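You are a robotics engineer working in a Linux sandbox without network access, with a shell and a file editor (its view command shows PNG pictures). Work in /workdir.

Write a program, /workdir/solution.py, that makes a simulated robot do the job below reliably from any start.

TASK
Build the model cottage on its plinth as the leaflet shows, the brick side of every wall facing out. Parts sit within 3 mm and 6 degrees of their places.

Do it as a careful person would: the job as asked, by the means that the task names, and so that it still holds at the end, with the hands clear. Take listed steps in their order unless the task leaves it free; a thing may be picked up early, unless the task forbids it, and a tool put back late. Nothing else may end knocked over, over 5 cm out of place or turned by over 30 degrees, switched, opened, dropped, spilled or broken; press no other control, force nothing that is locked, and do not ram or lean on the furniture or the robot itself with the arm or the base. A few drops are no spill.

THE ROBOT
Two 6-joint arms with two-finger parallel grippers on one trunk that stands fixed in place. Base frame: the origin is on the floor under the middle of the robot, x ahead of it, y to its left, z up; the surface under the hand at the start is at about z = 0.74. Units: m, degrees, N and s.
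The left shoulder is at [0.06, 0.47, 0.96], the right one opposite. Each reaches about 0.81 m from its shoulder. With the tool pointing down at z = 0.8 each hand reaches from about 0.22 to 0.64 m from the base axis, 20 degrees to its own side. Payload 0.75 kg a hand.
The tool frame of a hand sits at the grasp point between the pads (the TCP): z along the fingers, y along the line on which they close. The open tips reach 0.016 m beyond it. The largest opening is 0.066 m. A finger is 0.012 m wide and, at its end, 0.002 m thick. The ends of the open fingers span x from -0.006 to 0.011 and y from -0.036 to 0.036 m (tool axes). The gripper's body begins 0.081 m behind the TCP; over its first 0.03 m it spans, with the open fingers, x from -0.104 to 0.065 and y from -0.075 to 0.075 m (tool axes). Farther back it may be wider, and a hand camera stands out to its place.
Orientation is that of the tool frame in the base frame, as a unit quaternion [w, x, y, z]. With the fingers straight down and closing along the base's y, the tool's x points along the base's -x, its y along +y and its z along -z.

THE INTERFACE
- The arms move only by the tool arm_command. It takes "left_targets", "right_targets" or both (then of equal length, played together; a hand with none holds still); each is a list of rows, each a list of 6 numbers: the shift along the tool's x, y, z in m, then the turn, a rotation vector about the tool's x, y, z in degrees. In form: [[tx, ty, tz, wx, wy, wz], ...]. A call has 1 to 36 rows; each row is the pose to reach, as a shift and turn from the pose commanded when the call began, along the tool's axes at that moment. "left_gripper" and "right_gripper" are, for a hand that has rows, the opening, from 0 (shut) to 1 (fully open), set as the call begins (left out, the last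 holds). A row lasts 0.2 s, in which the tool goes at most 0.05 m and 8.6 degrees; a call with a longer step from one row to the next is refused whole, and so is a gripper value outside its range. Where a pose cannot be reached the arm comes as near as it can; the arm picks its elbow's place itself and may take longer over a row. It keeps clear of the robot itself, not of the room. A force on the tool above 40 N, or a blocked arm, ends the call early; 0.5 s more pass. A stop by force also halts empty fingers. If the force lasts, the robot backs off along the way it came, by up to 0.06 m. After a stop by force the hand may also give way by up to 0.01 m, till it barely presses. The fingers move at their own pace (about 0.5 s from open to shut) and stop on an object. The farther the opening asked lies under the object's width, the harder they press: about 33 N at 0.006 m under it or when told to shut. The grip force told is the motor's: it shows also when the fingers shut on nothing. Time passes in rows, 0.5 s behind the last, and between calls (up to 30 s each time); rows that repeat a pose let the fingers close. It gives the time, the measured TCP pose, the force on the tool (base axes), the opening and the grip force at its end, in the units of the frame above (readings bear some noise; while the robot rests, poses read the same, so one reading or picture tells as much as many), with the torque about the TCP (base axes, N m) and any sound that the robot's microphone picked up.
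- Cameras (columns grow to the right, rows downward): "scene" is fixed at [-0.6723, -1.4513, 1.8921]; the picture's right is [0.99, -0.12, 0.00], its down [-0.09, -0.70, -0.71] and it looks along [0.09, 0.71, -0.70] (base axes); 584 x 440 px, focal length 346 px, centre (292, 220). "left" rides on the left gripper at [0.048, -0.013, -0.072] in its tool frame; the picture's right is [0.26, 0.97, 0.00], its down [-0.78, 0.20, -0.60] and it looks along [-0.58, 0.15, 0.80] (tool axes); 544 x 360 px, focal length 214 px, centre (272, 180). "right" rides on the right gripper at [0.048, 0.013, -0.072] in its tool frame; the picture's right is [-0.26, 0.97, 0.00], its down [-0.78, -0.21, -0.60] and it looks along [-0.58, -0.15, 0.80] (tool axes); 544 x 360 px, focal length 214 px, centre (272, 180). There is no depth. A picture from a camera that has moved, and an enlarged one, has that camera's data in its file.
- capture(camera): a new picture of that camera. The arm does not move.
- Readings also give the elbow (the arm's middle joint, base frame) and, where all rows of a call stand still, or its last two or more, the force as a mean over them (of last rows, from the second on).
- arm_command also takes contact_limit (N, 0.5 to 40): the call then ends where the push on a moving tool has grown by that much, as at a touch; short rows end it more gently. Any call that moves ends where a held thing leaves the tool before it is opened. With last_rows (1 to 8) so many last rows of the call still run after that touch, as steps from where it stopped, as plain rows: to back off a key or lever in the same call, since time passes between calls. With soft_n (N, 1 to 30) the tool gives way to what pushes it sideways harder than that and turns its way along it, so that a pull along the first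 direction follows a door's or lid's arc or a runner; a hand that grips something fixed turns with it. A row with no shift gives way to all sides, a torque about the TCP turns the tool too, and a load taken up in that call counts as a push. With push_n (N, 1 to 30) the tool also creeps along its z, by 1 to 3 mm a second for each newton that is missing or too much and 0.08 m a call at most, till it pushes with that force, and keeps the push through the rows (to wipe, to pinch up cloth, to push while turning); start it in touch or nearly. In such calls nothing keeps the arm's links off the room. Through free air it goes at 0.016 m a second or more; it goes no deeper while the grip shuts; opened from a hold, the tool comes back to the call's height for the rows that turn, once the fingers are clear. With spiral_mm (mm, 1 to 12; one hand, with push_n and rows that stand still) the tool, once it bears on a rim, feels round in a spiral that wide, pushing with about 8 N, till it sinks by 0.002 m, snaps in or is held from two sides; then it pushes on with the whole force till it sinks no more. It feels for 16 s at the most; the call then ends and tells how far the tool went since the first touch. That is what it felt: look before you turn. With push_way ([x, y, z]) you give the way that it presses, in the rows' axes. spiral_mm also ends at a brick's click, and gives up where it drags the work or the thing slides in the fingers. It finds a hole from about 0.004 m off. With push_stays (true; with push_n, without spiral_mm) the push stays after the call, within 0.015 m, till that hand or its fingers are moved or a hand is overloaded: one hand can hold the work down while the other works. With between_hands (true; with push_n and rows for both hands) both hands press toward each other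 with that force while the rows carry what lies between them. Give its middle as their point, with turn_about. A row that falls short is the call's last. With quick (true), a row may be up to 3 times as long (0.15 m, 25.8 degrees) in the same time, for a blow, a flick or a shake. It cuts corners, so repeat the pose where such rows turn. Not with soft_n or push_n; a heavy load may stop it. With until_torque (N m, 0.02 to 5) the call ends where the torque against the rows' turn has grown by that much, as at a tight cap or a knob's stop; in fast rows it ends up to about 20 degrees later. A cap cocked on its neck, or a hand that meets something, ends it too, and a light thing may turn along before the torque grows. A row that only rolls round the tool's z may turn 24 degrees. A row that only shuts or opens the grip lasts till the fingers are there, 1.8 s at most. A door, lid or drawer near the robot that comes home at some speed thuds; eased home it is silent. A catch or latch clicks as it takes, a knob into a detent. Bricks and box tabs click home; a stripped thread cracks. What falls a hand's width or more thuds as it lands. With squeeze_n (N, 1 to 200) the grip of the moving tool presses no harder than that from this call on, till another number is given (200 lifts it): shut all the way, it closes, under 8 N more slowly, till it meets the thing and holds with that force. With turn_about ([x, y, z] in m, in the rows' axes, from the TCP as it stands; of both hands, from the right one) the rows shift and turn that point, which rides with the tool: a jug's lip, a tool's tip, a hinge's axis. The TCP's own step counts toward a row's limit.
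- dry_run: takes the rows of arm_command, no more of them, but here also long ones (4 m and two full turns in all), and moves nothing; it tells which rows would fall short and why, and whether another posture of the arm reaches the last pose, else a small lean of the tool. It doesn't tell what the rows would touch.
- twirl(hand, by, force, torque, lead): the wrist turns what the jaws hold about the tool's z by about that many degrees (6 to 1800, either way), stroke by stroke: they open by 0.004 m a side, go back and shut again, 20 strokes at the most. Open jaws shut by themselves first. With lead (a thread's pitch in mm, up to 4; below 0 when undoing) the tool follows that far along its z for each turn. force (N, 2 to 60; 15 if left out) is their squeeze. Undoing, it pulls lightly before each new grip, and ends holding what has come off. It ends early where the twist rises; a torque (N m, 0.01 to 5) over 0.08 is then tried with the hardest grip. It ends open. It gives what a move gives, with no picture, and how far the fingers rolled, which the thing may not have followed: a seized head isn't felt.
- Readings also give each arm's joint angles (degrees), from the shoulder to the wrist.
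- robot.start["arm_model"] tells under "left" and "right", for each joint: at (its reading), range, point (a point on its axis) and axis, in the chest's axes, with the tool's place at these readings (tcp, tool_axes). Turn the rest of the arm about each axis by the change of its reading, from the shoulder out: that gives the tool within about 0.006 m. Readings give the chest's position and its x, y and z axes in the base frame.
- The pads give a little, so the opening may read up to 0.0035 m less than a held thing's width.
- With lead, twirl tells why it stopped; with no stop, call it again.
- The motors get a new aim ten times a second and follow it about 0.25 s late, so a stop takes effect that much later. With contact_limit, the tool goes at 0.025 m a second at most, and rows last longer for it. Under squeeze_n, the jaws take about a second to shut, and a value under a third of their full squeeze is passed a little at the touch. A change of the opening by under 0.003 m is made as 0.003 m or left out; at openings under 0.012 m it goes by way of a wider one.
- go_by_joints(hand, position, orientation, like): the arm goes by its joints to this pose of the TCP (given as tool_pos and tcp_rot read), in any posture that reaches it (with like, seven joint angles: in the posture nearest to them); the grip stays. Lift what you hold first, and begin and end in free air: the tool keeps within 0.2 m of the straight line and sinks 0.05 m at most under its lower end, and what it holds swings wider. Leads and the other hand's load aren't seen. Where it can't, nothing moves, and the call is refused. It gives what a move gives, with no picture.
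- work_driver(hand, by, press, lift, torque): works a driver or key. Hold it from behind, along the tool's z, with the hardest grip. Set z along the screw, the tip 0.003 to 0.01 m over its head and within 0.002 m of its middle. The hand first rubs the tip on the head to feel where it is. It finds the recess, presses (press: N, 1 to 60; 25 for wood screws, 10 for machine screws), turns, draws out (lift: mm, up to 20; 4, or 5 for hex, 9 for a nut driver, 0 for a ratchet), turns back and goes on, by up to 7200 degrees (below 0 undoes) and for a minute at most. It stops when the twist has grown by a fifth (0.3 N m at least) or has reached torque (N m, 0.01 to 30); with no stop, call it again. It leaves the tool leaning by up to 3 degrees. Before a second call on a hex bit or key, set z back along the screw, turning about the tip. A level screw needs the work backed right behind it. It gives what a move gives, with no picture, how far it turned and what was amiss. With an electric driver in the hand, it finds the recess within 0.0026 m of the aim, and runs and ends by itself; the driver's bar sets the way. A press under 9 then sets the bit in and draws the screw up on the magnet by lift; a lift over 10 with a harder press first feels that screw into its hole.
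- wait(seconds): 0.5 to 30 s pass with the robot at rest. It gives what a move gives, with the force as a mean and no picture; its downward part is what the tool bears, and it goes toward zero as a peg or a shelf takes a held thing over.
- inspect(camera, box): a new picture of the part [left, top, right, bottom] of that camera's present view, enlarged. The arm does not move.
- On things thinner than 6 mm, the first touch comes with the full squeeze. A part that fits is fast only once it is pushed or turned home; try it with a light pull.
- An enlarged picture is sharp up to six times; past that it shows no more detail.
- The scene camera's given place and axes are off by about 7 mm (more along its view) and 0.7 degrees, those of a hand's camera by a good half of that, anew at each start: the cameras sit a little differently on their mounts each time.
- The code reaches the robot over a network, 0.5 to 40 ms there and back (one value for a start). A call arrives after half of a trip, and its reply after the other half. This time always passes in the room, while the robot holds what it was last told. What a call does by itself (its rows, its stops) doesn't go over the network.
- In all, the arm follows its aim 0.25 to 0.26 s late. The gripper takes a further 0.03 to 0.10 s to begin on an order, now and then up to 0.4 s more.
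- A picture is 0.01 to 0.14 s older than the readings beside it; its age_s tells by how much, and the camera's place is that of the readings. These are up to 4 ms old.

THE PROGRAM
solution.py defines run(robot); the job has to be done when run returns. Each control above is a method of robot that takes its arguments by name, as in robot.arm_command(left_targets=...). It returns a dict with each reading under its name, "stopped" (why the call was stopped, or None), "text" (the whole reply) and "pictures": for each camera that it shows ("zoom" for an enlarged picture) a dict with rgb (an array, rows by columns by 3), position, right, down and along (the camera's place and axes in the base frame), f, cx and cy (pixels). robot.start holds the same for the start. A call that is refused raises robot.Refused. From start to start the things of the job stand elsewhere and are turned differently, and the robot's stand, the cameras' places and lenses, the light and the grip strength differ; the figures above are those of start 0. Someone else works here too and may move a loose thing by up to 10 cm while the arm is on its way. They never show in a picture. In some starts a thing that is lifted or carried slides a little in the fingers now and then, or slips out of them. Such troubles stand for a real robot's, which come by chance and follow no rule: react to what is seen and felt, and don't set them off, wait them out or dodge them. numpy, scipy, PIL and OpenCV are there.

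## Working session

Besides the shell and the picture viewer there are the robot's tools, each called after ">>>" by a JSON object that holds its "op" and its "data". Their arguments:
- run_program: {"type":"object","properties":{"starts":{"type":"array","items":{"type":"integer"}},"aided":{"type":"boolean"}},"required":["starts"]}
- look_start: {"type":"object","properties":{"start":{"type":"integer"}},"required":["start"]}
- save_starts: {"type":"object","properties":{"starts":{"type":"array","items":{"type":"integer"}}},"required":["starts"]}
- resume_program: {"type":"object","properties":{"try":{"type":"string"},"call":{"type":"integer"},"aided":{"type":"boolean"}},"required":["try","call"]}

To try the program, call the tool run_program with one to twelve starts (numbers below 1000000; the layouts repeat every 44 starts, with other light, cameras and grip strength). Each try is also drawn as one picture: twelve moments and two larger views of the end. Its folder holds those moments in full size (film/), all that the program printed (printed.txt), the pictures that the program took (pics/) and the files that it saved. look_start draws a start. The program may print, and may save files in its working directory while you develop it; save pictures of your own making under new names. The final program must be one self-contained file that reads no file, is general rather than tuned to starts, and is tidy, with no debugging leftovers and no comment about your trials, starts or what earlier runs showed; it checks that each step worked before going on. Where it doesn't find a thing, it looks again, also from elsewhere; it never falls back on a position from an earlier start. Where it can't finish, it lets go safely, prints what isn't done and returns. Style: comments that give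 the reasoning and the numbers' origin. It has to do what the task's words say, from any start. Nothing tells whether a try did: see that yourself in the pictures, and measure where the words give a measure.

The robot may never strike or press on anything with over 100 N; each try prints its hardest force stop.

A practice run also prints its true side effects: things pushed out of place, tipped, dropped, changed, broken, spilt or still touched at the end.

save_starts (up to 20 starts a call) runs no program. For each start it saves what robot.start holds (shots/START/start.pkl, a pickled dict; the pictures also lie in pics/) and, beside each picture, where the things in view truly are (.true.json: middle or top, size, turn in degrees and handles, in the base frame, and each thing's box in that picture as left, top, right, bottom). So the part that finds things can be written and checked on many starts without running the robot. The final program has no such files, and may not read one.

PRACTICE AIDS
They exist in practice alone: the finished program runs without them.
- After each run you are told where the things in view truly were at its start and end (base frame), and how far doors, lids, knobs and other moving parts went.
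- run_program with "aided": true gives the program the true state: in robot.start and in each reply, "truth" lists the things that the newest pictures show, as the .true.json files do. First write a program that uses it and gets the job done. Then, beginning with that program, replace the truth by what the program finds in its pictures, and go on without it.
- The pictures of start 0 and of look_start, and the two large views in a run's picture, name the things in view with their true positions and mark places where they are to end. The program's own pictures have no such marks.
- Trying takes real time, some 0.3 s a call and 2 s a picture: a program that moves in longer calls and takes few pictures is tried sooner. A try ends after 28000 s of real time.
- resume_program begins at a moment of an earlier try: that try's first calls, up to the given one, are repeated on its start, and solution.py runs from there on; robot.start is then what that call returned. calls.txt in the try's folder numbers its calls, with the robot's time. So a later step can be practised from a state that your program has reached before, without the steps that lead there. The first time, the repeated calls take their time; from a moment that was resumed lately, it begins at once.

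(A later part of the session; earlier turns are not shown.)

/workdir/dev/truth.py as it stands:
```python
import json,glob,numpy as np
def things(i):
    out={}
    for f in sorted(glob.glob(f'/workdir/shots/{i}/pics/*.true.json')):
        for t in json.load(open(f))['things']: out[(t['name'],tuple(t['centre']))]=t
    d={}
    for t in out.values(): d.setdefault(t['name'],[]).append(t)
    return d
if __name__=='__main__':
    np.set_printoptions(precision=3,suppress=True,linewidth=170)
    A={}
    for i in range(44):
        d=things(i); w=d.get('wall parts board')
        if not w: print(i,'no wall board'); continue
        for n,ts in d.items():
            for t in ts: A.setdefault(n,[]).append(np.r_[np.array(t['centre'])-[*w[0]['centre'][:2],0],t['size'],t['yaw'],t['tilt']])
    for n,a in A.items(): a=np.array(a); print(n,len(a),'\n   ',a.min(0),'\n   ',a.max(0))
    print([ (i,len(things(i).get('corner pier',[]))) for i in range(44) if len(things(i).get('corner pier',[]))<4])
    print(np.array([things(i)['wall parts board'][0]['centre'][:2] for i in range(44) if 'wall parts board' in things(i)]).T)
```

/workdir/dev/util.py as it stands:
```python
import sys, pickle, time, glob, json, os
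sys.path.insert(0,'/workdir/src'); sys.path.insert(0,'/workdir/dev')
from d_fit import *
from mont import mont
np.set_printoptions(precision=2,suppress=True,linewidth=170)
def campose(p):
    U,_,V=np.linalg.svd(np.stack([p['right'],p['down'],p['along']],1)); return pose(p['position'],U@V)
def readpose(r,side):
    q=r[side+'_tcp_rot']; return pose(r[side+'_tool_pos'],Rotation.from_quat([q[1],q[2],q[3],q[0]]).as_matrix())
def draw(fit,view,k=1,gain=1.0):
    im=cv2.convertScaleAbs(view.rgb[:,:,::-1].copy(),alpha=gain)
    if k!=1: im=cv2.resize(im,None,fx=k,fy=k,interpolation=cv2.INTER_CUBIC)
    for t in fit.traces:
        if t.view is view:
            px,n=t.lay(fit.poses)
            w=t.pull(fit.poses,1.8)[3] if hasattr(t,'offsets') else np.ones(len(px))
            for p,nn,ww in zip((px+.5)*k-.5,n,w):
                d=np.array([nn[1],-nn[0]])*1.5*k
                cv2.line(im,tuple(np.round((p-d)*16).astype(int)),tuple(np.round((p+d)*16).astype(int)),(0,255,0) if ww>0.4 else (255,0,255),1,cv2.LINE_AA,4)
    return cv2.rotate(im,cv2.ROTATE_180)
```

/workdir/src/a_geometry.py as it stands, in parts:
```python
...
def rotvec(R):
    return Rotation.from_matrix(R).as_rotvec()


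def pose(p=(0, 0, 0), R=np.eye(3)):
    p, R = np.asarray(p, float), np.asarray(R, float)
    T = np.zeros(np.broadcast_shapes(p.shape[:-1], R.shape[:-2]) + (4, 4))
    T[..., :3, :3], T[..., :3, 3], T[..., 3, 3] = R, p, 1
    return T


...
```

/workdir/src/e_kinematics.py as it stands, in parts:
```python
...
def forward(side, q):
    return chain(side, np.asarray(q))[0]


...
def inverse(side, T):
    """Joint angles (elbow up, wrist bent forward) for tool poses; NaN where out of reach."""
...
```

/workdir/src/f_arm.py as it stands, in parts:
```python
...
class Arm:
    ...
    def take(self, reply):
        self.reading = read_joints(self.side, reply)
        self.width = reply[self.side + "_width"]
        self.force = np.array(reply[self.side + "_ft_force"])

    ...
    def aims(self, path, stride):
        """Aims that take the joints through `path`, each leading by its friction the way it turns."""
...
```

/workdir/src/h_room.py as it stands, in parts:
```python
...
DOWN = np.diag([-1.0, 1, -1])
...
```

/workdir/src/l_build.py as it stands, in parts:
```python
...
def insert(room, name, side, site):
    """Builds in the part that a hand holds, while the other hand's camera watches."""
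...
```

```bash
cd /workdir/src; cat j_look.py l_build.py; cat ../dev/world.py ../dev/devlog.py ../dev/mock.py
```

```text
from i_plan import *  # DEV
from g_plinth import *  # DEV
from devlog import *  # DEV

# ----------------------------------------------------------------------------
# Measuring known things with the hands' cameras
# ----------------------------------------------------------------------------
BASES = ("plinth", "wall board", "roof board")
HAND_SLACK = spread(0.4, 2)                         # what calibration leaves of a hand's error
BASE_SLACK = spread((0.05, 0.05, 0.4), (1.5, 1.5, 0.2))
REST_SLACK = spread(1, 0.7)                         # of a thing that has been measured and left alone
GRIP_SLACK = spread((1.2, 4, 1.2), (2.5, 0.6, 2.5))     # tool axes: the pads fix only what they close on
SEEN = 0.45     # a fit that is right has a support of 0.6 and more, a wrong one mostly under 0.4


def real(bodies):
    """Without the margins that are only kept clear of."""
    return [body for body in bodies if body[0] not in ("surroundings", "outskirts", "unknown")]


def middle_of(room, name):
    return apply(room.pose_of(name), room.shapes[name].middle)


def measure(room, views, name, slack, landmarks=(), guess=None):
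    """Fits a thing, the hands and some landmarks round it to pictures taken just now."""
    bodies = real(room.bodies())
    poses, priors = {n: T for n, _, T in bodies}, {}
    for side in {view.frame for view in views} | {s for s in room.held if room.held[s][0] == name}:
        priors[side] = None, forward(side, room.arms[side].q), HAND_SLACK
    for other in landmarks:
        base = room.bases.get(other)
        priors[other] = ((base, inv(poses[base]) @ poses[other], REST_SLACK) if base else
                         (None, poses[other], BASE_SLACK if other in BASES else REST_SLACK))
    poses[name] = poses[name] if guess is None else guess
    parent = room.holder(name) or room.bases.get(name)
    if parent in SIDES:     # the slack is given in the tool's axes
        turn = np.kron(np.eye(2), (inv(poses[name]) @ poses[parent])[:3, :3])
        slack = np.sqrt(turn ** 2 @ slack ** 2)
    priors[name] = parent, inv(poses[parent]) @ poses[name] if parent else poses[name], slack
    return Fit(views, poses, priors, {n: shape for n, shape, _ in bodies}, [name, *landmarks], 250).hunt()


def adopt(room, fit):
    """Takes over what a fit found; what rests on a board or the plinth goes with it."""
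    for name, base in room.bases.items():
        if base in fit.priors and name not in fit.priors and name in room.places:
            room.places[name] = fit.poses[base] @ inv(room.places[base]) @ room.places[name]
    for name in fit.priors:
        T, side = fit.poses[name], room.holder(name)
        if name in SIDES:
            room.arms[name].bias = T @ inv(forward(name, room.arms[name].q))
        elif side:
            room.held[side] = name, inv(fit.poses[side]) @ T
        else:
            room.places[name] = upright(T[0, 3], T[1, 3], room.places[name][2, 3], yaw_of(T)) if name in BASES else T


def look(room, sides, name, slack, landmarks=(), also=np.zeros((0, 3))):
    """Measures a thing with the cameras as they stand; tells whether it was where it is expected."""
    T, shape = room.pose_of(name), room.shapes[name]
    around = apply(T, shape.middle + (shape.bounds.corners - shape.middle) * (1 + 0.015 / np.ptp(shape.corners, axis=0) * 2))
    views = [room.arms[side].picture(np.r_[around, also]) for side in sides]
    for factor in (1, 3):
        fit = measure(room, views, name, slack * factor, landmarks)
        support, count = fit.support(name)
        note_fit(room, fit, name)  # DEV
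        if support > SEEN and count >= 12:
            adopt(room, fit)
            return True
    return False


def watch(room, side, shape, T, ground, others):
    """Brings a camera to where it sees the most of a thing at T and of some points round it."""
    patches = shape.patches[RANDOM.permutation(len(shape.patches))[:50]]
    points, normals = apply(T, patches[:, :3]), patches[:, 3:6] @ T[:3, :3].T
    Q, cameras, _ = room.viewpoints(side, np.r_[points, ground], (0.19, 0.33), others, (12, 55), margin=0.025)
    if not len(Q):
        raise Trouble("no place for the other hand to watch from")
    free = room.visible(side, Q, np.r_[points + 0.002 * normals, ground], real(others))
    sight = cameras[:, None, :3, 3] - points
    shown = (free[:, :len(points)] * np.sqrt(np.maximum((unit(sight) * normals).sum(2), 0)) / np.linalg.norm(sight, axis=2)).mean(1)
    score = (np.log(shown + 1e-3) + 0.5 * np.log(free[:, len(points):].mean(1) + 0.05) - 0.3 * strain(Q)
             - 0.05 * np.linalg.norm((Q - room.arms[side].q) * EFFORT, axis=1))
    for q in Q[np.argsort(-score)[:5]]:
        way = room.route(side, q)
        if way is not None:
            room.arms[side].bias = np.eye(4)
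            return room.follow(side, way)
    raise Trouble("no way for the other hand to a place to watch from")
from j_look import *  # DEV

# ----------------------------------------------------------------------------
# Taking, handing over and building in
# ----------------------------------------------------------------------------


def neighbours(room, name, within=0.1, count=3):
    """The nearest things at rest and the board under them, as landmarks."""
    away = {other: np.linalg.norm(middle_of(room, other) - middle_of(room, name))
            for other, _, _ in real(room.bodies((), [name, *BASES]))}
    near = [other for other in sorted(away, key=away.get)[:count] if away[other] < within]
    return near + list({room.bases[n] for n in near + [name] if n in room.bases})


def check_grip(room, side, name):
    # The pads give, and the opening reads 1 to 2 mm less than the width.
    width = room.arms[side].width
    if not -3.6 * MM < width - PARTS[kind_of(name)].width < 1.5 * MM:
        raise Trouble(f"the {side} hand's opening reads {width / MM:.1f} mm, which is not the {name}")


def close_on(room, side, name, grasp, sides, slack, landmarks=()):
    """From before a thing: measures it, goes to it and shuts the fingers."""
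    arm = room.arms[side]
    for _ in range(3):
        if not look(room, sides, name, slack, landmarks):
            raise Trouble(f"the {name} is not where it was")
        tool = room.pose_of(name) @ grasp
        distance, angle = apart(arm.tool, tool @ BACK)
        if distance < 9 * MM and angle < 5 * DEG:
            break
        room.slide(side, tool @ BACK)
    room.slide(side, tool @ pose(0.55 * BACK[:3, 3]))
    room.reach(side, tool @ pose(0.55 * BACK[:3, 3]), 1.5 * MM)
    room.slide(side, tool, 0.008)
    if apart(arm.tool, tool)[0] > 4 * MM:
        raise Trouble(f"the {side} hand met something on its way to the {name}")
    room.reach(side, tool, 1.3 * MM)
    note("close", name, change_to(tool, arm.tool) / spread(1, 1), arm.force)  # DEV
    arm.grip(0)
    check_grip(room, side, name)


def pick(room, name, side, grasp):
    arm, part = room.arms[side], PARTS[kind_of(name)]
    tool = room.places[name] @ grasp
    arm.grip(approach_costs(room, side, tool[None], room.bodies((), [name]), part.width)[1][0])
    room.go(side, inverse(side, tool @ BACK))
    close_on(room, side, name, grasp, [side], spread(2, 2), neighbours(room, name))
    room.held[side] = name, inv(grasp)
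    room.places.pop(name)
    room.bases.pop(name, None)
    room.slide(side, shifted(arm.tool, EZ * lift_height(name)), 0.008, touching=True)
    note("lifted", name, arm.width, arm.force)  # DEV
    check_grip(room, side, name)


def hand_over(room, name, giver, take):
    taker, part = OTHER[giver], PARTS[kind_of(name)]
    grasp = inv(room.held[giver][1])
    posture = meeting(room, name, giver, grasp, take)
    if posture is None:
        raise Trouble(f"the hands cannot meet with the {name}")
    room.go(giver, posture)
    room.arms[taker].grip(part.width + TIGHT + 3 * MM)
    room.go(taker, inverse(taker, room.pose_of(name) @ take @ BACK))
    close_on(room, taker, name, take, SIDES, GRIP_SLACK)
    note("both hold", room.arms[giver].force, room.arms[taker].force)  # DEV
    room.arms[giver].grip(part.width + TIGHT + 3 * MM)
    room.held = {taker: (name, inv(take))}
    room.slide(giver, room.arms[giver].tool @ BACK)
    check_grip(room, taker, name)


def miss(part, T, target):
    """How far the lower end of a part at T lies beside the way into its place, and its angle to it."""
    low = part.shape.bounds.corners[part.shape.bounds.corners[:, 2] < part.shape.middle[2]]
    return np.linalg.norm((apply(T, low) - apply(target, low))[:, :2], axis=1).max(), apart(T, target)[1]


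def insert(room, name, side, site):
    """Builds in the part that a hand holds, while the other hand's camera watches."""
    arm, part, watcher = room.arms[side], PARTS[kind_of(name)], OTHER[side]

    def placing():
        grasp = inv(room.held[side][1])
        cost, turn, short = (x[0] for x in place_costs(room, name, room.places["plinth"] @ site, side, grasp[None]))
        return grasp, cost, turn, short

    grasp, _, turn, short = placing()
    site = site @ turn

    def target(height=0.0):
        return shifted(room.places["plinth"] @ site, EZ * height)

    def tool(height):
        return target(height) @ inv(room.held[side][1])

    room.go(side, inverse(side, tool(part.entry + HOVER)))
    way = np.array([tool(part.entry + HOVER), tool(part.entry), tool(short), tool(short) @ BACK])
    others = room.bodies(()) + [body for q in inverse(side, way) for body in room.links(side, q, part.width + ROOMY)]
    ground = apply(room.places["plinth"], np.clip(site[:3, 3] + RANDOM.normal(size=(30, 3)) * 0.04,
                                                  (-0.1, -0.08, 0.002), (0.1, 0.08, 0.002)))
    watch(room, watcher, part.shape, target(part.entry), ground, others)
    near = [n for n, base in room.bases.items() if base == "plinth"]
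    landmarks = ["plinth"] + sorted(near, key=lambda n: np.linalg.norm(room.places[n][:3, 3] - site[:3, 3] @ room.places["plinth"][:3, :3].T - room.places["plinth"][:3, 3]))[:3]
    around = apply(target(), box_corners((-0.035, 0.035), (-0.035, 0.035), (-site[2, 3] * (site[2, 3] < 0.1),)))

    over = part.entry + 4 * MM
    for attempt in range(8):
        if not look(room, SIDES, name, GRIP_SLACK, landmarks, around):
            raise Trouble(f"the {name} is not seen in the hand")
        beside, angle = miss(part, room.pose_of(name), target())
        note("hover", name, round(beside / MM, 2), round(angle / DEG, 2), change_to(target(over), room.pose_of(name)) / spread(1, 1))  # DEV
        if attempt == 0 or beside > (0.9 + 0.15 * attempt) * MM or angle > 1.5 * DEG:
            room.reach(side, shifted(tool(over), EZ * 6 * MM * (beside > 3 * MM)), 3 * MM)
            room.reach(side, tool(over))
            continue
        # The arm is soft: aiming 6 mm into a rim presses with 15 N at most, and shows as a shortfall.
        inside = tool(part.entry - 6 * MM)
        room.slide(side, inside, 0.003, touching=True)
        note("entry", change_to(inside, arm.tool) / spread(1, 1), arm.force)  # DEV
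        if arm.tool[2, 3] - inside[2, 3] < 3 * MM:
            break
        room.slide(side, tool(over), touching=True)
        room.reach(side, tool(over))
    else:
        raise Trouble(f"the {name} does not go into its place")
    grasp, cost, _, short = placing()
    room.slide(side, tool(short - 0.5 * MM), 0.005, touching=True)
    note("seat", cost, short, change_to(tool(short), arm.tool) / spread(1, 1), arm.force)  # DEV
    arm.grip(approach_costs(room, side, arm.tool[None], room.bodies((), [name]), part.width)[1][0])
    del room.held[side]
    room.places[name], room.bases[name] = target(), "plinth"
    room.slide(side, arm.tool @ BACK)
    seen = look(room, SIDES, name, spread(2, 1.5), landmarks, around)
    note("built", name, seen, change_to(target(), room.places[name]) / spread(1, 1))  # DEV


def build(room, names, sites):
    name, series = plan(room, names, sites)
    note("plan", name, [(s, (apply(g, PAD) / MM).round(), g[:3, 2]) for s, g in series])  # DEV
    pick(room, name, *series[0])
    for (giver, _), (_, take) in zip(series, series[1:]):
        hand_over(room, name, giver, take)
    insert(room, name, series[-1][0], sites[0])
    return name
"""true poses of the things from the saved starts (development only)"""
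from util import *
from h_room import *
import truth
NAMES={'cottage plinth':'plinth','doorway wall':'doorway wall','weathered wall':'weathered wall','model door':'door','chimney stack':'stack','model lamp post':'lamp post','slate roof':'roof','chimney pot':'pot','wall parts board':'wall board','roof parts board':'roof board','corner pier':'pier','gable wall':'gable'}
def true_pose(kind,t):
    R=rot(EZ*t['yaw']*DEG); sh=SHAPES[kind]
    if t['tilt']>3: R=R@rot(EY*t['tilt']*DEG)
    return pose(np.array(t['centre'])-R@sh.middle,R)
def true_places(i):
    P={};S={}
    for n,ts in truth.things(i%44).items():
        if n not in NAMES: continue
        k=NAMES[n]
        for j,t in enumerate(sorted(ts,key=lambda t:t['centre'][0])):
            name=k if k not in('pier','gable') else f'pier {j+1}' if k=='pier' else ('first gable','second gable')[j]
            P[name]=true_pose(k,t); S[name]=SHAPES[k]
    for n,xy,z in (('pot',(.099,-.013),.008),('lamp post',(-.021,-.085),.026)):
        if n not in P: P[n]=P['roof board']@pose([*xy,z]); S[n]=SHAPES[n]
    m=(P['wall board'][:3,3]+P['roof board'][:3,3])/2
    P['outskirts']=pose(m); S['outskirts']=OUTSKIRTS
    return P,S
def wire(o,bodies,gain=.7,col=(0,255,0)):
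    V=View(o,'c',np.eye(4)); im=(255*(o['rgb'][:,:,::-1]/255.)**gain).astype(np.uint8).copy()
    for n,sh,T in bodies:
        for s in sh.solids:
            on=np.abs(s.corners@s.planes[:,:3].T+s.planes[:,3])<1e-6; px,d=V.project(o['cam'],apply(T,s.corners))
            for a,b in zip(*np.nonzero(np.triu(on@on.T.astype(int)>=2,1))):
                if min(d[a],d[b])>.02: cv2.line(im,tuple((px[a]*16).astype(int)),tuple((px[b]*16).astype(int)),col,1,cv2.LINE_AA,4)
    return cv2.rotate(im,cv2.ROTATE_180)
"""development logging"""
import os, time, pickle, numpy as np, cv2
np.set_printoptions(precision=2,suppress=True,linewidth=200,legacy='1.25')
COUNT=[0]; T0=time.time()
def note(*a):
    with open('log.txt','a') as f: print(f'[{time.time()-T0:4.0f} {time.process_time():4.0f}]',*a,file=f)
def note_fit(room,fit,name):
    from util import draw, change_to, spread
    COUNT[0]+=1; k=COUNT[0]
    note(f'  fit{k}',name,[(v.frame[0],round(fit.support(name,v.frame)[0],2),fit.support(name,v.frame)[1]) for v in fit.views],
         {n[:7]:round(fit.support(n)[0],2) for n in fit.traced if n!=name},'moved',change_to(room.pose_of(name),fit.poses[name])/spread(1,1))
    os.makedirs('fits',exist_ok=True)
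    cv2.imwrite(f'fits/{k:03d}.jpg',np.hstack([draw(fit,v,gain=1.3) if v.rgb.shape[:2]==(360,544) else cv2.resize(draw(fit,v,gain=1.3),(544,360)) for v in fit.views]))
"""a robot without physics or pictures, for trying the planning offline"""
from world import *
class Refused(Exception): pass
class Mock:
    Refused=Refused
    def __init__(s,i):
        s.start=pickle.load(open(f'/workdir/shots/{i}/start.pkl','rb')); s.calls=0; s.rows=0
def mock_room(i):
    room=Room(Mock(i)); P,S=true_places(i); room.places.update(P); room.shapes.update(S)
    for side,arm in room.arms.items():
        def follow(path,stride=.03,touching=False,arm=arm,**kw):
            arm.robot.rows+=len(arm.aims(path,stride)); arm.robot.calls+=1; arm.reading=np.array(path[-1]); arm.aim=arm.reading-arm.sag(arm.reading)
        arm.follow=follow
    return room
```

```bash
cd /workdir/runs/019_start13; ls; tail -25 log.txt | cut -c1-220; tail -12 calls.txt | cut -c1-250; cat ../../dev/base.py | head -50
```

```text
calls.txt
film
film.png
fits
log.txt
pics
printed.txt
solution.py
[ 152   15]   fit3 door [('l', 0.71, 61), ('r', 0.8, 83)] {'plinth': 0.77} moved [ 0.06 -0.03 -0.01 -0.14 -0.44 -0.12]
[ 152   15] hover door 1.59 0.29 [ 0.17  0.03 -0.24  0.1   1.54 -0.33]
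[ 159   16]   fit4 door [('l', 0.74, 61), ('r', 0.81, 83)] {'plinth': 0.77} moved [ 0.2  -0.    0.01 -0.13 -0.17  0.24]
[ 159   16] hover door 0.94 0.27 [ 0.11  0.18 -0.17 -0.66  0.56  1.09]
[ 162   16] entry [ 0.05  0.02 -0.32 -0.61 -0.61  0.83] [ 2.  -1.4  3.4]
[ 165   16] seat 0.2125588782298971 0.0 [-0.23  0.14  0.18  0.13 -0.59  0.47] [1.6 0.6 6.1]
[ 171   16]   fit5 door [('l', 0.73, 83), ('r', 0.84, 83)] {'plinth': 0.75} moved [ 0.3   0.16  0.35  0.46 -0.13  0.16]
[ 171   16] built door True [ 0.3   0.16  0.36  0.37 -0.12  0.16]
[ 172   16] plan stack [('right', array([  0.,   0., 141.]), array([ 0.5 ,  0.  , -0.87]))]
[ 185   17]   fit6 stack [('r', 0.67, 250)] {'roof bo': 0.44} moved [ 0.54  0.12  0.58 -0.81  2.24 -2.28]
[ 193   17] close stack [ 0.    0.13 -0.04 -0.88  1.5   0.95] [-0.1  0.3 -2.4]
[ 199   17] lifted stack 0.0209 [-0.8 -1.  -4.1]
[ 228   18]   fit7 stack [('l', 0.71, 250), ('r', 0.7, 250)] {'plinth': 0.77, 'door': 0.74} moved [ 0.36  0.27 -1.56 -0.93  2.1   0.19]
[ 228   18] hover stack 2.35 2.03 [ 0.21  0.1  -2.02  1.39  1.16 12.77]
[ 235   19]   fit8 stack [('l', 0.72, 250), ('r', 0.7, 250)] {'plinth': 0.77, 'door': 0.74} moved [ 0.18  0.08 -0.44 -0.06 -0.29 -0.47]
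[ 235   19] hover stack 0.88 0.36 [ 0.14 -0.26 -0.2   0.7  -0.33  0.67]
[ 237   19] entry [ 0.12 -0.   -0.1  -0.31  0.21  1.83] [ 0.5 -1.1  1.3]
[ 240   19] seat 0.1933346038894364 0.0 [ 0.08 -0.04  0.12 -0.33  0.12  0.22] [2.  1.7 1.7]
[ 244   19]   fit9 stack [('l', 0.68, 250), ('r', 0.68, 250)] {'plinth': 0.77, 'door': 0.74} moved [ 0.09  0.12 -0.49 -0.04 -0.26 -0.03]
[ 244   19] built stack True [ 0.09  0.12 -0.49 -0.06 -0.09 -0.03]
[ 246   21] plan pier 1 [('left', array([ 0.,  0., 61.]), array([-0.71,  0.  , -0.71])), ('right', array([ 0.,  0., 10.]), array([ 0.81,  0.  , -0.59]))]
[ 256   21]   fit10 pier 1 [('l', 0.72, 141)] {'pier 2': 0.68, 'wall bo': 0.54} moved [-0.54  0.28 -0.7   0.16  0.97 -0.72]
[ 262   21] close pier 1 [-0.25 -0.07 -0.21 -0.23 -0.42 -0.05] [ 2.5 -5.4 -2. ]
[ 265   21] lifted pier 1 0.0232 [-0.3  1.  -3.4]
[ 308   23]   fit11 pier 1 [('l', 0.75, 107), ('r', 0.72, 209)] {} moved [-0.51 -0.29 -0.21  3.   -0.86 -0.04]
106 200.2 s arm_command
107 208.0 s arm_command
108 210.1 s arm_command
109 211.1 s arm_command
110 215.2 s arm_command
111 215.2 s inspect
112 215.2 s inspect
113 216.8 s arm_command
114 217.7 s arm_command
115 218.6 s arm_command
116 219.5 s arm_command
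117 221.1 s arm_command
import numpy as np, time, pickle, os
from scipy.spatial.transform import Rotation as Rot
def q2R(q): return Rot.from_quat([q[1],q[2],q[3],q[0]]).as_matrix()
def rv(v): return Rot.from_rotvec(np.radians(np.array(v,float))).as_matrix()
DOWN=np.diag([-1.,1,-1])
class Arm:
    def __init__(s,robot,side):
        s.robot=robot; s.side=side; s.last=robot.start
        s.p=np.array(robot.start[side+'_tool_pos']); s.R=q2R(robot.start[side+'_tcp_rot'])
    def read(s):
        return np.array(s.last[s.side+'_tool_pos']), q2R(s.last[s.side+'_tcp_rot'])
    def go(s,p,R=None,grip=None,step=0.03,ang=7,hold=1,**kw):
        p=np.array(p,float); R=s.R if R is None else R
        while True:
            d=s.R.T@(p-s.p); w=np.degrees(Rot.from_matrix(s.R.T@R).as_rotvec())
            n=max(1,int(np.ceil(max(np.linalg.norm(d)/step,np.linalg.norm(w)/ang))))
            m=min(n,36-hold)
            rows=[list(map(float,np.r_[d,w]*(i+1)/n)) for i in range(m)]
            if m==n: rows+= [rows[-1]]*hold
            a={s.side+'_targets':rows}
            if grip is not None: a[s.side+'_gripper']=grip
            s.last=s.robot.arm_command(**a,**kw)
            s.p=s.p+s.R@d*m/n; s.R=s.R@rv(w*m/n)
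            if s.last['stopped']: print('STOP',s.last['stopped']); return s.last
            if m==n: return s.last
CAM={'left':(np.array([0.048,-0.013,-0.072]),np.array([[0.26,0.97,0],[-0.78,0.20,-0.60],[-0.58,0.15,0.80]]).T),
     'right':(np.array([0.048,0.013,-0.072]),np.array([[-0.26,0.97,0],[-0.78,-0.21,-0.60],[-0.58,-0.15,0.80]]).T)}
def proj(pic,P):
    d=np.asarray(P,float)-np.array(pic['position'])
    z=d@np.array(pic['along'])
    return np.stack([pic['cx']+pic['f']*(d@np.array(pic['right']))/z,pic['cy']+pic['f']*(d@np.array(pic['down']))/z],-1)
def camnow(arm):
    p,R=arm.read(); c,C=CAM[arm.side]; M=R@C
    return dict(position=p+R@c,right=M[:,0],down=M[:,1],along=M[:,2],f=213.8,cx=272,cy=180)
def zoom(arm,P,k):
    u=proj(camnow(arm),P); w,h=544/k,360/k
    x=float(np.clip(u[0]-w/2,0,544-w)); y=float(np.clip(u[1]-h/2,0,360-h))
    return arm.robot.inspect(camera=arm.side,box=[round(x),round(y),round(x+w),round(y+h)])['pictures']['zoom']
def aim(arm,P,dist,az,el,roll=0,off=0,**kw):
    """camera at dist from P looking along azimuth az, el degrees below level; the target sits off degrees above picture centre"""
    R=rv([0,0,az])@rv([0,-(90-el-36+off),0])@DOWN
    v=rv([0,0,az])@np.array([np.cos(np.radians(el)),0,-np.sin(np.radians(el))])
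    c=np.array(P)-dist*v
    return arm.go(c-R@CAM[arm.side][0],R,**kw)
```

```bash
cd /workdir/runs/019_start30; cat log.txt | cut -c1-200 | head -90
```

```text
[ 106   10] calib [1.3 0.5 0.6 0.6 0.9 0.6 0.4 0.6 1.  0.6 0.8 0.9 0.5 0.6 1.  0.7]
[ 106   10] plinth off [ 0.    0.    0.41 -0.35  2.27  0.  ]
[ 106   10] plan door [('right', array([ 0.,  0., 47.]), array([-0.26,  0.  , -0.97]))]
[ 111   10]   fit1 door [('r', 0.7, 83)] {'lamp po': 0.0, 'roof bo': 0.64} moved [ 0.32  0.41  0.26  0.79  0.25 -0.4 ]
[ 116   10] close door [ 0.13 -0.16  0.25  0.54  0.59  0.14] [ 1.3  1.2 -1.4]
[ 120   10] lifted door 0.004 [-1.1 -1.5 -2.4]
[ 134   11]   fit2 door [('l', 0.68, 84), ('r', 0.71, 66)] {'plinth': 0.72} moved [-0.45  0.54 -1.87 -0.19 -1.89  0.79]
[ 134   11] hover door 2.65 1.86 [-0.32  0.36 -1.8   0.47 -2.43 15.86]
[ 142   12]   fit3 door [('l', 0.7, 70), ('r', 0.61, 54)] {'plinth': 0.74} moved [-1.06  0.13 -0.86  0.08 -0.09 -2.73]
[ 142   12] hover door 1.18 1.31 [-1.    0.01 -0.84  0.69  0.86 -3.93]
[ 153   12]   fit4 door [('l', 0.65, 73), ('r', 0.68, 60)] {'plinth': 0.73} moved [ 0.75 -0.42 -0.76  1.06  1.65 -3.37]
[ 153   12] hover door 2.68 1.37 [ 0.83 -0.55 -0.95  1.16  1.99 -3.81]
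[ 165   13]   fit5 door [('l', 0.65, 86), ('r', 0.67, 67)] {'plinth': 0.74} moved [-1.    0.41 -0.3   0.13  0.24  2.17]
[ 165   13] hover door 0.88 0.95 [-0.89  0.34  0.03  0.43  0.95  3.05]
[ 168   13] entry [ 0.21  0.05 -0.26 -0.11 -0.13  2.57] [5.4 6.4 4.2]
[ 171   13] seat 0.06057393763352653 0.0 [ 0.57 -0.27 -0.18  1.03  1.52  5.53] [-3.8 -5.2  5.1]
[ 177   13]   fit6 door [('l', 0.75, 83), ('r', 0.58, 83)] {'plinth': 0.73} moved [ 0.86 -0.36 -1.96  1.01  0.82  0.06]
[ 177   13] built door True [ 0.86 -0.36 -1.98  0.89  0.93  0.06]
[ 178   14] plan stack [('right', array([  0.,   0., 141.]), array([ 0.5 ,  0.  , -0.87]))]
[ 188   14]   fit7 stack [('r', 0.73, 248)] {'roof bo': 0.67} moved [-0.29  0.04 -0.89  0.14  0.63 -0.28]
[ 197   14] close stack [-0.13  0.19 -0.27 -0.3  -0.96 -0.14] [-3.7 -4.4 -0.5]
[ 203   14] lifted stack 0.0211 [-0.5 -0.6 -4.1]
[ 230   15]   fit8 stack [('l', 0.65, 250), ('r', 0.61, 218)] {'plinth': 0.73, 'door': 0.72} moved [ 0.42  0.7   0.77  0.74  2.3  -0.79]
[ 230   15] hover stack 4.67 1.34 [ 0.73  0.33  1.07  2.09  3.71 14.12]
[ 242   16]   fit9 stack [('l', 0.65, 250), ('r', 0.62, 218)] {'plinth': 0.73, 'door': 0.75} moved [ 0.11 -0.26 -0.47 -0.23  0.03  0.15]
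[ 242   16] hover stack 1.5 0.67 [ 0.34 -0.27 -0.51  0.03  1.29  0.7 ]
[ 249   16]   fit10 stack [('l', 0.68, 250), ('r', 0.62, 217)] {'plinth': 0.73, 'door': 0.8} moved [ 0.04  0.18  0.19 -0.22  0.03 -0.02]
[ 249   16] hover stack 1.04 0.3 [-0.19  0.21  0.11  0.49 -0.87 -2.06]
[ 252   16] entry [ 0.1  -0.   -0.06  0.98 -0.49  2.67] [0.  1.6 4.5]
[ 255   16] seat 0.20548491615031023 0.0 [ 0.11  0.03  0.13  0.57 -0.46  1.95] [1.9 2.2 1.6]
[ 259   17]   fit11 stack [('l', 0.68, 250), ('r', 0.6, 247)] {'plinth': 0.73, 'door': 0.8} moved [ 0.23  0.07 -1.16 -0.27  0.08  0.15]
[ 259   17] built stack True [ 0.23  0.07 -1.13 -0.17 -0.1   0.15]
[ 261   19] plan pier 1 [('right', array([ 0.,  0., 61.]), array([-0.71,  0.  , -0.71])), ('left', array([ 0.,  0., 10.]), array([-0.  , -0.71,  0.71])), ('right', array([ 0.,  0., 48.]), array([ 0.31
[ 273   19]   fit12 pier 1 [('r', 0.61, 194)] {'pier 2': 0.56, 'wall bo': 0.57} moved [-0.11 -0.05 -0.44 -0.33 -0.02 -0.86]
[ 285   19] close pier 1 [-0.15  0.04  0.01 -0.73 -0.04 -0.68] [ 2.9  5.8 -1. ]
[ 292   19] lifted pier 1 0.0232 [-1.4 -2.4 -3.1]
[ 313   20]   fit13 pier 1 [('l', 0.64, 193), ('r', 0.58, 96)] {} moved [-0.57  1.15  1.11 -0.47  2.7  -0.29]
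[ 322   20] close pier 1 [ 0.15  0.19  0.    0.39 -0.11 -0.76] [ 5.7 -1.8  2.4]
[ 324   20] both hold [3.7 7.7 2. ] [ 5.6 -4.3  1.5]
[ 344   20]   fit14 pier 1 [('l', 0.62, 183), ('r', 0.73, 114)] {} moved [ 1.56 -0.07  0.21  1.22 -1.01  2.17]
[ 352   20] close pier 1 [ 0.18 -0.08 -0.02  0.62  0.57 -0.22] [3.3 6.6 3.8]
[ 354   20] both hold [-5.1  2.7 -0.4] [4.1 6.9 4. ]
[ 385   21]   fit15 pier 1 [('l', 0.39, 199), ('r', 0.63, 130)] {'plinth': 0.69, 'stack': 0.61, 'door': 0.9} moved [ 0.7   0.24 -0.21 -0.14  0.01  2.02]
[ 385   21] hover pier 1 3.15 1.05 [ 0.95  0.04 -0.43  2.01  2.03 16.32]
[ 394   22]   fit16 pier 1 [('l', 0.66, 221), ('r', 0.71, 130)] {'plinth': 0.71, 'stack': 0.65, 'door': 0.93} moved [ 0.5   0.02  0.49 -0.15  0.79 -2.33]
[ 394   22] hover pier 1 1.78 0.71 [ 0.6  -0.16  0.34  0.43  1.47 -2.54]
[ 403   22]   fit17 pier 1 [('l', 0.63, 221), ('r', 0.7, 130)] {'plinth': 0.7, 'stack': 0.66, 'door': 0.95} moved [-0.01 -0.03  0.08  0.13 -0.11 -0.18]
[ 403   22] hover pier 1 1.46 0.43 [-0.1   0.42  0.06 -0.96 -0.94 -2.82]
[ 416   23]   fit18 pier 1 [('l', 0.64, 221), ('r', 0.68, 130)] {'plinth': 0.7, 'stack': 0.65, 'door': 0.94} moved [ 0.02 -0.04  0.1  -0.05 -0.01 -0.41]
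[ 416   23] hover pier 1 1.35 0.41 [-0.16 -0.36  0.11  0.95 -0.77 -1.49]
[ 424   23]   fit19 pier 1 [('l', 0.64, 223), ('r', 0.66, 130)] {'plinth': 0.69, 'stack': 0.64, 'door': 0.95} moved [-0.01  0.12 -0.07 -0.11  0.1   0.16]
[ 424   23] hover pier 1 2.04 0.48 [ 0.33  0.25  0.24 -1.43  1.2  -1.47]
[ 432   24]   fit20 pier 1 [('l', 0.66, 222), ('r', 0.68, 129)] {'plinth': 0.71, 'stack': 0.65, 'door': 0.91} moved [-0.09 -0.02  0.07 -0.24  0.1   0.1 ]
[ 432   24] hover pier 1 1.77 0.35 [ 0.3   0.03  0.17 -0.62  1.53  3.59]
[ 444   24]   fit21 pier 1 [('l', 0.64, 222), ('r', 0.72, 129)] {'plinth': 0.7, 'stack': 0.65, 'door': 0.91} moved [ 0.09  0.03 -0.16  0.02 -0.17  0.  ]
[ 444   24] hover pier 1 1.14 0.39 [ 0.34  0.13 -0.15 -0.47  0.89  0.51]
[ 447   24] entry [ 0.17 -0.18 -0.22  0.59 -0.26  3.52] [0.5 0.7 1.5]
[ 454   25]   fit22 pier 1 [('l', 0.63, 222), ('r', 0.69, 130)] {'plinth': 0.7, 'stack': 0.64, 'door': 0.95} moved [ 0.11 -0.05  0.06 -0.01 -0.08 -0.19]
[ 454   25] hover pier 1 0.56 0.43 [ 0.43  0.04 -0.   -0.39  0.28  0.92]
[ 458   25] entry [ 0.31 -0.36 -0.12  0.75 -0.56  3.5 ] [-2.8 -2.8  2.8]
```

```bash
cd /workdir; cp solution.py dev/sol_build_dev.py; cat > solution.py <<'EOF'
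import os; os.environ['OMP_NUM_THREADS']='1'
import sys; sys.path.insert(0,'/workdir/dev')
from world import *
import pickle
def run(robot):
    rng=np.random.default_rng(int(os.getcwd().split('start')[-1])); LOG=[]
    for side,sg in (('right',-1),('left',1)):
        arm=Arm(robot,side); arm.aim=arm.reading.copy()
        LOG.append((side,'start',[arm.aim],arm.reading,arm.force,0))
        def send(aims,tag,**kw):
            local=inv(forward(side,arm.aim))@forward(side,np.array(aims))
            rows=np.c_[local[:,:3,3],rotvec(local[:,:3,:3])/DEG]
            r=robot.arm_command(**{side+'_targets':rows.tolist()},**kw); arm.take(r); arm.aim=np.array(aims[-1])
            LOG.append((side,tag,np.array(aims),arm.reading,arm.force,r['t'] if 't' in r else 0))
            if r['stopped']: print('STOP',r['text'])
        def ramp(goal,n,tag,hold=0):
            send(list(arm.aim+(goal-arm.aim)*np.arange(1,n+1)[:,None]/n)+[goal]*hold,tag)
        for k,(p,tilt) in enumerate((((0.46,sg*0.08,1.02),0),((0.50,sg*0.05,1.0),35))):
            T=pose(p,rot(EZ*-sg*50*DEG)@rot(EY*-tilt*DEG)@DOWN); q=inverse(side,T); print(q/DEG)
            ramp(q,20,'far')
            r=robot.wait(seconds=3); arm.take(r); LOG.append((side,'wait',[arm.aim],arm.reading,arm.force,0))
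            # steady small steps, all joints at once, to and fro
            for sign in (1,-1):
                ramp(arm.aim+sign*2.2*FRICTION,3,'takeup')
                for i in range(7): ramp(arm.aim+sign*np.array([.06,.08,.08,.1,.1,.1])*DEG,1,'creep')
                r=robot.wait(seconds=2); arm.take(r); LOG.append((side,'wait',[arm.aim],arm.reading,arm.force,0))
            for i in range(26):
                goal=q+rng.normal(size=6)*(FRICTION*0.9+0.25*DEG)
                ramp(goal,int(rng.choice([1,2,5])),'rand',int(rng.choice([0,0,3])))
        ramp(inverse(side,pose((0.26,sg*0.4,1.08),DOWN)),25,'far')
    pickle.dump(LOG,open('motor.pkl','wb'))
EOF
```

```text
(no output)
```

>>> {"op": "run_program", "data": {"starts": [0,13]}}

```text
start 0: the program crashed; ended at 0 s after 0 calls; force stops 0; side effects: none; picture: runs/020_start0/film.png
truly, at the start (base frame, m): cottage plinth middle [0.441, -0.041, 0.753], turned -81.0 degrees; corner pier middle [0.471, 0.263, 0.791], turned -162.0 degrees; corner pier middle [0.374, 0.15, 0.794], turned -90.0 degrees; corner pier middle [0.446, 0.15, 0.794], turned -90.0 degrees; corner pier middle [0.573, 0.206, 0.783], turned 35.0 degrees; doorway wall middle [0.295, 0.283, 0.786], turned -90.0 degrees; weathered wall middle [0.36, 0.283, 0.786], turned -90.0 degrees; gable wall middle [0.435, 0.283, 0.81], turned -90.0 degrees; gable wall middle [0.51, 0.283, 0.81], turned -90.0 degrees; model door middle [0.316, -0.219, 0.79], turned -91.0 degrees; chimney stack middle [0.312, -0.388, 0.839], turned -91.0 degrees; model lamp post middle [0.314, -0.284, 0.799], turned -91.0 degrees; slate roof middle [0.459, -0.286, 0.784], turned -91.0 degrees; chimney pot middle [0.385, -0.405, 0.76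], turned -91.0 degrees; wall parts board middle [0.41, 0.235, 0.755], turned -90.0 degrees; roof parts board middle [0.399, -0.305, 0.753], turned -91.0 degrees
truly, at the end (base frame, m): cottage plinth middle [0.441, -0.041, 0.753], turned -81.0 degrees; corner pier middle [0.471, 0.263, 0.791], turned -162.0 degrees; corner pier middle [0.374, 0.15, 0.794], turned -90.0 degrees; corner pier middle [0.446, 0.15, 0.794], turned -90.0 degrees; corner pier middle [0.573, 0.206, 0.783], turned 35.0 degrees; doorway wall middle [0.295, 0.283, 0.786], turned -90.0 degrees; weathered wall middle [0.36, 0.283, 0.786], turned -90.0 degrees; gable wall middle [0.435, 0.283, 0.81], turned -90.0 degrees; gable wall middle [0.51, 0.283, 0.81], turned -90.0 degrees; model door middle [0.316, -0.219, 0.79], turned -91.0 degrees; chimney stack middle [0.312, -0.388, 0.839], turned -91.0 degrees; model lamp post middle [0.314, -0.284, 0.799], turned -91.0 degrees; slate roof middle [0.459, -0.286, 0.784], turned -91.0 degrees; chimney pot middle [0.385, -0.405, 0.76], turned -91.0 degrees; wall parts board middle [0.41, 0.235, 0.755], turned -90.0 degrees; roof parts board middle [0.399, -0.305, 0.753], turned -91.0 degrees
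[44.27   nan   nan   nan   nan   nan]
  r = _umath_linalg.det(a, signature=signature)
Traceback (most recent call last):
  File "solution.py", line 20, in run
    ramp(q,20,'far')
    ~~~~^^^^^^^^^^^^
  File "solution.py", line 17, in ramp
    send(list(arm.aim+(goal-arm.aim)*np.arange(1,n+1)[:,None]/n)+[goal]*hold,tag)
    ~~~~^^^^^^^^^^^^^^^^^^^^^^^^^^^^^^^^^^^^^^^^^^^^^^^^^^^^^^^^^^^^^^^^^^^^^^^^^
  File "solution.py", line 12, in send
    rows=np.c_[local[:,:3,3],rotvec(local[:,:3,:3])/DEG]
                             ~~~~~~^^^^^^^^^^^^^^^^
  File "/workdir/src/a_geometry.py", line 42, in rotvec
    return Rotation.from_matrix(R).as_rotvec()
           ~~~~~~~~~~~~~~~~~~~~^^^
  File "scipy/spatial/transform/_rotation.pyx", line 1159, in scipy.spatial.transform._rotation.Rotation.from_matrix
numpy.linalg.LinAlgError: SVD did not converge

start 13: the program crashed; ended at 0 s after 0 calls; force stops 0; side effects: none; picture: runs/020_start13/film.png
truly, at the start (base frame, m): cottage plinth middle [0.405, 0.081, 0.753], turned -93.0 degrees; corner pier middle [0.302, 0.25, 0.794], turned -90.0 degrees; corner pier middle [0.374, 0.25, 0.794], turned -90.0 degrees; corner pier middle [0.446, 0.25, 0.794], turned -90.0 degrees; corner pier middle [0.574, 0.22, 0.783], turned 52.0 degrees; doorway wall middle [0.295, 0.383, 0.786], turned -90.0 degrees; weathered wall middle [0.36, 0.383, 0.786], turned -90.0 degrees; gable wall middle [0.435, 0.383, 0.81], turned -90.0 degrees; gable wall middle [0.51, 0.383, 0.81], turned -90.0 degrees; model door middle [0.34, -0.117, 0.79], turned -97.0 degrees; chimney stack middle [0.319, -0.285, 0.839], turned -97.0 degrees; model lamp post middle [0.332, -0.181, 0.799], turned -97.0 degrees; slate roof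 middle [0.476, -0.199, 0.784], turned -97.0 degrees; chimney pot middle [0.389, -0.309, 0.76], turned -97.0 degrees; roof parts board middle [0.414, -0.212, 0.753], turned -97.0 degrees; wall parts board middle [0.41, 0.335, 0.755], turned -90.0 degrees
truly, at the end (base frame, m): cottage plinth middle [0.405, 0.081, 0.753], turned -93.0 degrees; corner pier middle [0.302, 0.25, 0.794], turned -90.0 degrees; corner pier middle [0.374, 0.25, 0.794], turned -90.0 degrees; corner pier middle [0.446, 0.25, 0.794], turned -90.0 degrees; corner pier middle [0.574, 0.22, 0.783], turned 52.0 degrees; doorway wall middle [0.295, 0.383, 0.786], turned -90.0 degrees; weathered wall middle [0.36, 0.383, 0.786], turned -90.0 degrees; gable wall middle [0.435, 0.383, 0.81], turned -90.0 degrees; gable wall middle [0.51, 0.383, 0.81], turned -90.0 degrees; model door middle [0.34, -0.117, 0.79], turned -97.0 degrees; chimney stack middle [0.319, -0.285, 0.839], turned -97.0 degrees; model lamp post middle [0.332, -0.181, 0.799], turned -97.0 degrees; slate roof middle [0.476, -0.199, 0.784], turned -97.0 degrees; chimney pot middle [0.389, -0.309, 0.76], turned -97.0 degrees; roof parts board middle [0.414, -0.212, 0.753], turned -97.0 degrees; wall parts board middle [0.41, 0.335, 0.755], turned -90.0 degrees
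[44.27   nan   nan   nan   nan   nan]
  r = _umath_linalg.det(a, signature=signature)
Traceback (most recent call last):
  File "solution.py", line 20, in run
    ramp(q,20,'far')
    ~~~~^^^^^^^^^^^^
  File "solution.py", line 17, in ramp
    send(list(arm.aim+(goal-arm.aim)*np.arange(1,n+1)[:,None]/n)+[goal]*hold,tag)
    ~~~~^^^^^^^^^^^^^^^^^^^^^^^^^^^^^^^^^^^^^^^^^^^^^^^^^^^^^^^^^^^^^^^^^^^^^^^^^
  File "solution.py", line 12, in send
    rows=np.c_[local[:,:3,3],rotvec(local[:,:3,:3])/DEG]
                             ~~~~~~^^^^^^^^^^^^^^^^
  File "/workdir/src/a_geometry.py", line 42, in rotvec
    return Rotation.from_matrix(R).as_rotvec()
           ~~~~~~~~~~~~~~~~~~~~^^^
  File "scipy/spatial/transform/_rotation.pyx", line 1159, in scipy.spatial.transform._rotation.Rotation.from_matrix
numpy.linalg.LinAlgError: SVD did not converge
```

```bash
cd /workdir; sed -i 's/((0.46,sg\*0.08,1.02),0),((0.50,sg\*0.05,1.0),35)/((0.38,sg*0.17,1.0),0),((0.48,sg*0.07,1.0),35)/' solution.py; cd dev; python -c "
from world import *
for side,sg in (('right',-1),('left',1)):
  for p,tilt in (((0.38,sg*0.17,1.0),0),((0.48,sg*0.07,1.0),35)):
    T=pose(p,rot(EZ*-sg*50*DEG)@rot(EY*-tilt*DEG)@DOWN); print(inverse(side,T)/DEG)
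  print(inverse(side,pose((0.26,sg*0.4,1.08),DOWN))/DEG)
"
```

```text
[43.15 16.09 80.04  0.   83.88 -6.85]
[ 42.03  22.67  76.98   6.37  45.79 -10.99]
[ 19.29 -27.74 112.67   0.    95.07  19.29]
[-43.15  16.09  80.04   0.    83.88   6.85]
[-42.03  22.67  76.98  -6.37  45.79  10.99]
[-19.29 -27.74 112.67   0.    95.07 -19.29]
```

>>> {"op": "run_program", "data": {"starts": [0,13], "aided": true}}

```text
start 0: the program ran to its end; ended at 248 s after 186 calls; force stops 0; side effects: none; picture: runs/021_start0/film.png
truly, at the start (base frame, m): cottage plinth middle [0.441, -0.041, 0.753], turned -81.0 degrees; corner pier middle [0.471, 0.263, 0.791], turned -162.0 degrees; corner pier middle [0.374, 0.15, 0.794], turned -90.0 degrees; corner pier middle [0.446, 0.15, 0.794], turned -90.0 degrees; corner pier middle [0.573, 0.206, 0.783], turned 35.0 degrees; doorway wall middle [0.295, 0.283, 0.786], turned -90.0 degrees; weathered wall middle [0.36, 0.283, 0.786], turned -90.0 degrees; gable wall middle [0.435, 0.283, 0.81], turned -90.0 degrees; gable wall middle [0.51, 0.283, 0.81], turned -90.0 degrees; model door middle [0.316, -0.219, 0.79], turned -91.0 degrees; chimney stack middle [0.312, -0.388, 0.839], turned -91.0 degrees; model lamp post middle [0.314, -0.284, 0.799], turned -91.0 degrees; slate roof middle [0.459, -0.286, 0.784], turned -91.0 degrees; chimney pot middle [0.385, -0.405, 0.76], turned -91.0 degrees; wall parts board middle [0.41, 0.235, 0.755], turned -90.0 degrees; roof parts board middle [0.399, -0.305, 0.753], turned -91.0 degrees
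truly, at the end (base frame, m): cottage plinth middle [0.441, -0.041, 0.753], turned -81.0 degrees; corner pier middle [0.471, 0.263, 0.791], turned -162.0 degrees; corner pier middle [0.374, 0.15, 0.794], turned -90.0 degrees; corner pier middle [0.446, 0.15, 0.794], turned -90.0 degrees; corner pier middle [0.573, 0.206, 0.783], turned 35.0 degrees; doorway wall middle [0.295, 0.283, 0.786], turned -90.0 degrees; weathered wall middle [0.36, 0.283, 0.786], turned -90.0 degrees; gable wall middle [0.435, 0.283, 0.81], turned -90.0 degrees; gable wall middle [0.51, 0.283, 0.81], turned -90.0 degrees; model door middle [0.316, -0.219, 0.79], turned -91.0 degrees; chimney stack middle [0.312, -0.388, 0.839], turned -91.0 degrees; model lamp post middle [0.314, -0.284, 0.799], turned -91.0 degrees; slate roof middle [0.459, -0.286, 0.784], turned -91.0 degrees; chimney pot middle [0.385, -0.405, 0.76], turned -91.0 degrees; roof parts board middle [0.399, -0.305, 0.753], turned -91.0 degrees; wall parts board middle [0.41, 0.235, 0.755], turned -90.0 degrees
[43.15 16.09 80.04  0.   83.88 -6.85]
[ 42.03  22.67  76.98   6.37  45.79 -10.99]
[-43.15  16.09  80.04   0.    83.88   6.85]
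[-42.03  22.67  76.98  -6.37  45.79  10.99]

start 13: the program ran to its end; ended at 243 s after 186 calls; force stops 0; side effects: none; picture: runs/021_start13/film.png
truly, at the start (base frame, m): cottage plinth middle [0.405, 0.081, 0.753], turned -93.0 degrees; corner pier middle [0.302, 0.25, 0.794], turned -90.0 degrees; corner pier middle [0.374, 0.25, 0.794], turned -90.0 degrees; corner pier middle [0.446, 0.25, 0.794], turned -90.0 degrees; corner pier middle [0.574, 0.22, 0.783], turned 52.0 degrees; doorway wall middle [0.295, 0.383, 0.786], turned -90.0 degrees; weathered wall middle [0.36, 0.383, 0.786], turned -90.0 degrees; gable wall middle [0.435, 0.383, 0.81], turned -90.0 degrees; gable wall middle [0.51, 0.383, 0.81], turned -90.0 degrees; model door middle [0.34, -0.117, 0.79], turned -97.0 degrees; chimney stack middle [0.319, -0.285, 0.839], turned -97.0 degrees; model lamp post middle [0.332, -0.181, 0.799], turned -97.0 degrees; slate roof middle [0.476, -0.199, 0.784], turned -97.0 degrees; chimney pot middle [0.389, -0.309, 0.76], turned -97.0 degrees; roof parts board middle [0.414, -0.212, 0.753], turned -97.0 degrees; wall parts board middle [0.41, 0.335, 0.755], turned -90.0 degrees
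truly, at the end (base frame, m): cottage plinth middle [0.405, 0.081, 0.753], turned -93.0 degrees; corner pier middle [0.302, 0.25, 0.794], turned -90.0 degrees; corner pier middle [0.374, 0.25, 0.794], turned -90.0 degrees; corner pier middle [0.446, 0.25, 0.794], turned -90.0 degrees; corner pier middle [0.574, 0.22, 0.783], turned 52.0 degrees; doorway wall middle [0.295, 0.383, 0.786], turned -90.0 degrees; weathered wall middle [0.36, 0.383, 0.786], turned -90.0 degrees; gable wall middle [0.435, 0.383, 0.81], turned -90.0 degrees; gable wall middle [0.51, 0.383, 0.81], turned -90.0 degrees; model door middle [0.34, -0.117, 0.79], turned -97.0 degrees; chimney stack middle [0.319, -0.285, 0.839], turned -97.0 degrees; model lamp post middle [0.332, -0.181, 0.799], turned -97.0 degrees; slate roof middle [0.476, -0.199, 0.784], turned -97.0 degrees; chimney pot middle [0.389, -0.309, 0.76], turned -97.0 degrees; folded t-shirt middle [0.42, -0.513, 0.771], turned -89.0 degrees; wall parts board middle [0.41, 0.335, 0.755], turned -90.0 degrees
[43.15 16.09 80.04  0.   83.88 -6.85]
[ 42.03  22.67  76.98   6.37  45.79 -10.99]
[-43.15  16.09  80.04   0.    83.88   6.85]
[-42.03  22.67  76.98  -6.37  45.79  10.99]
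```

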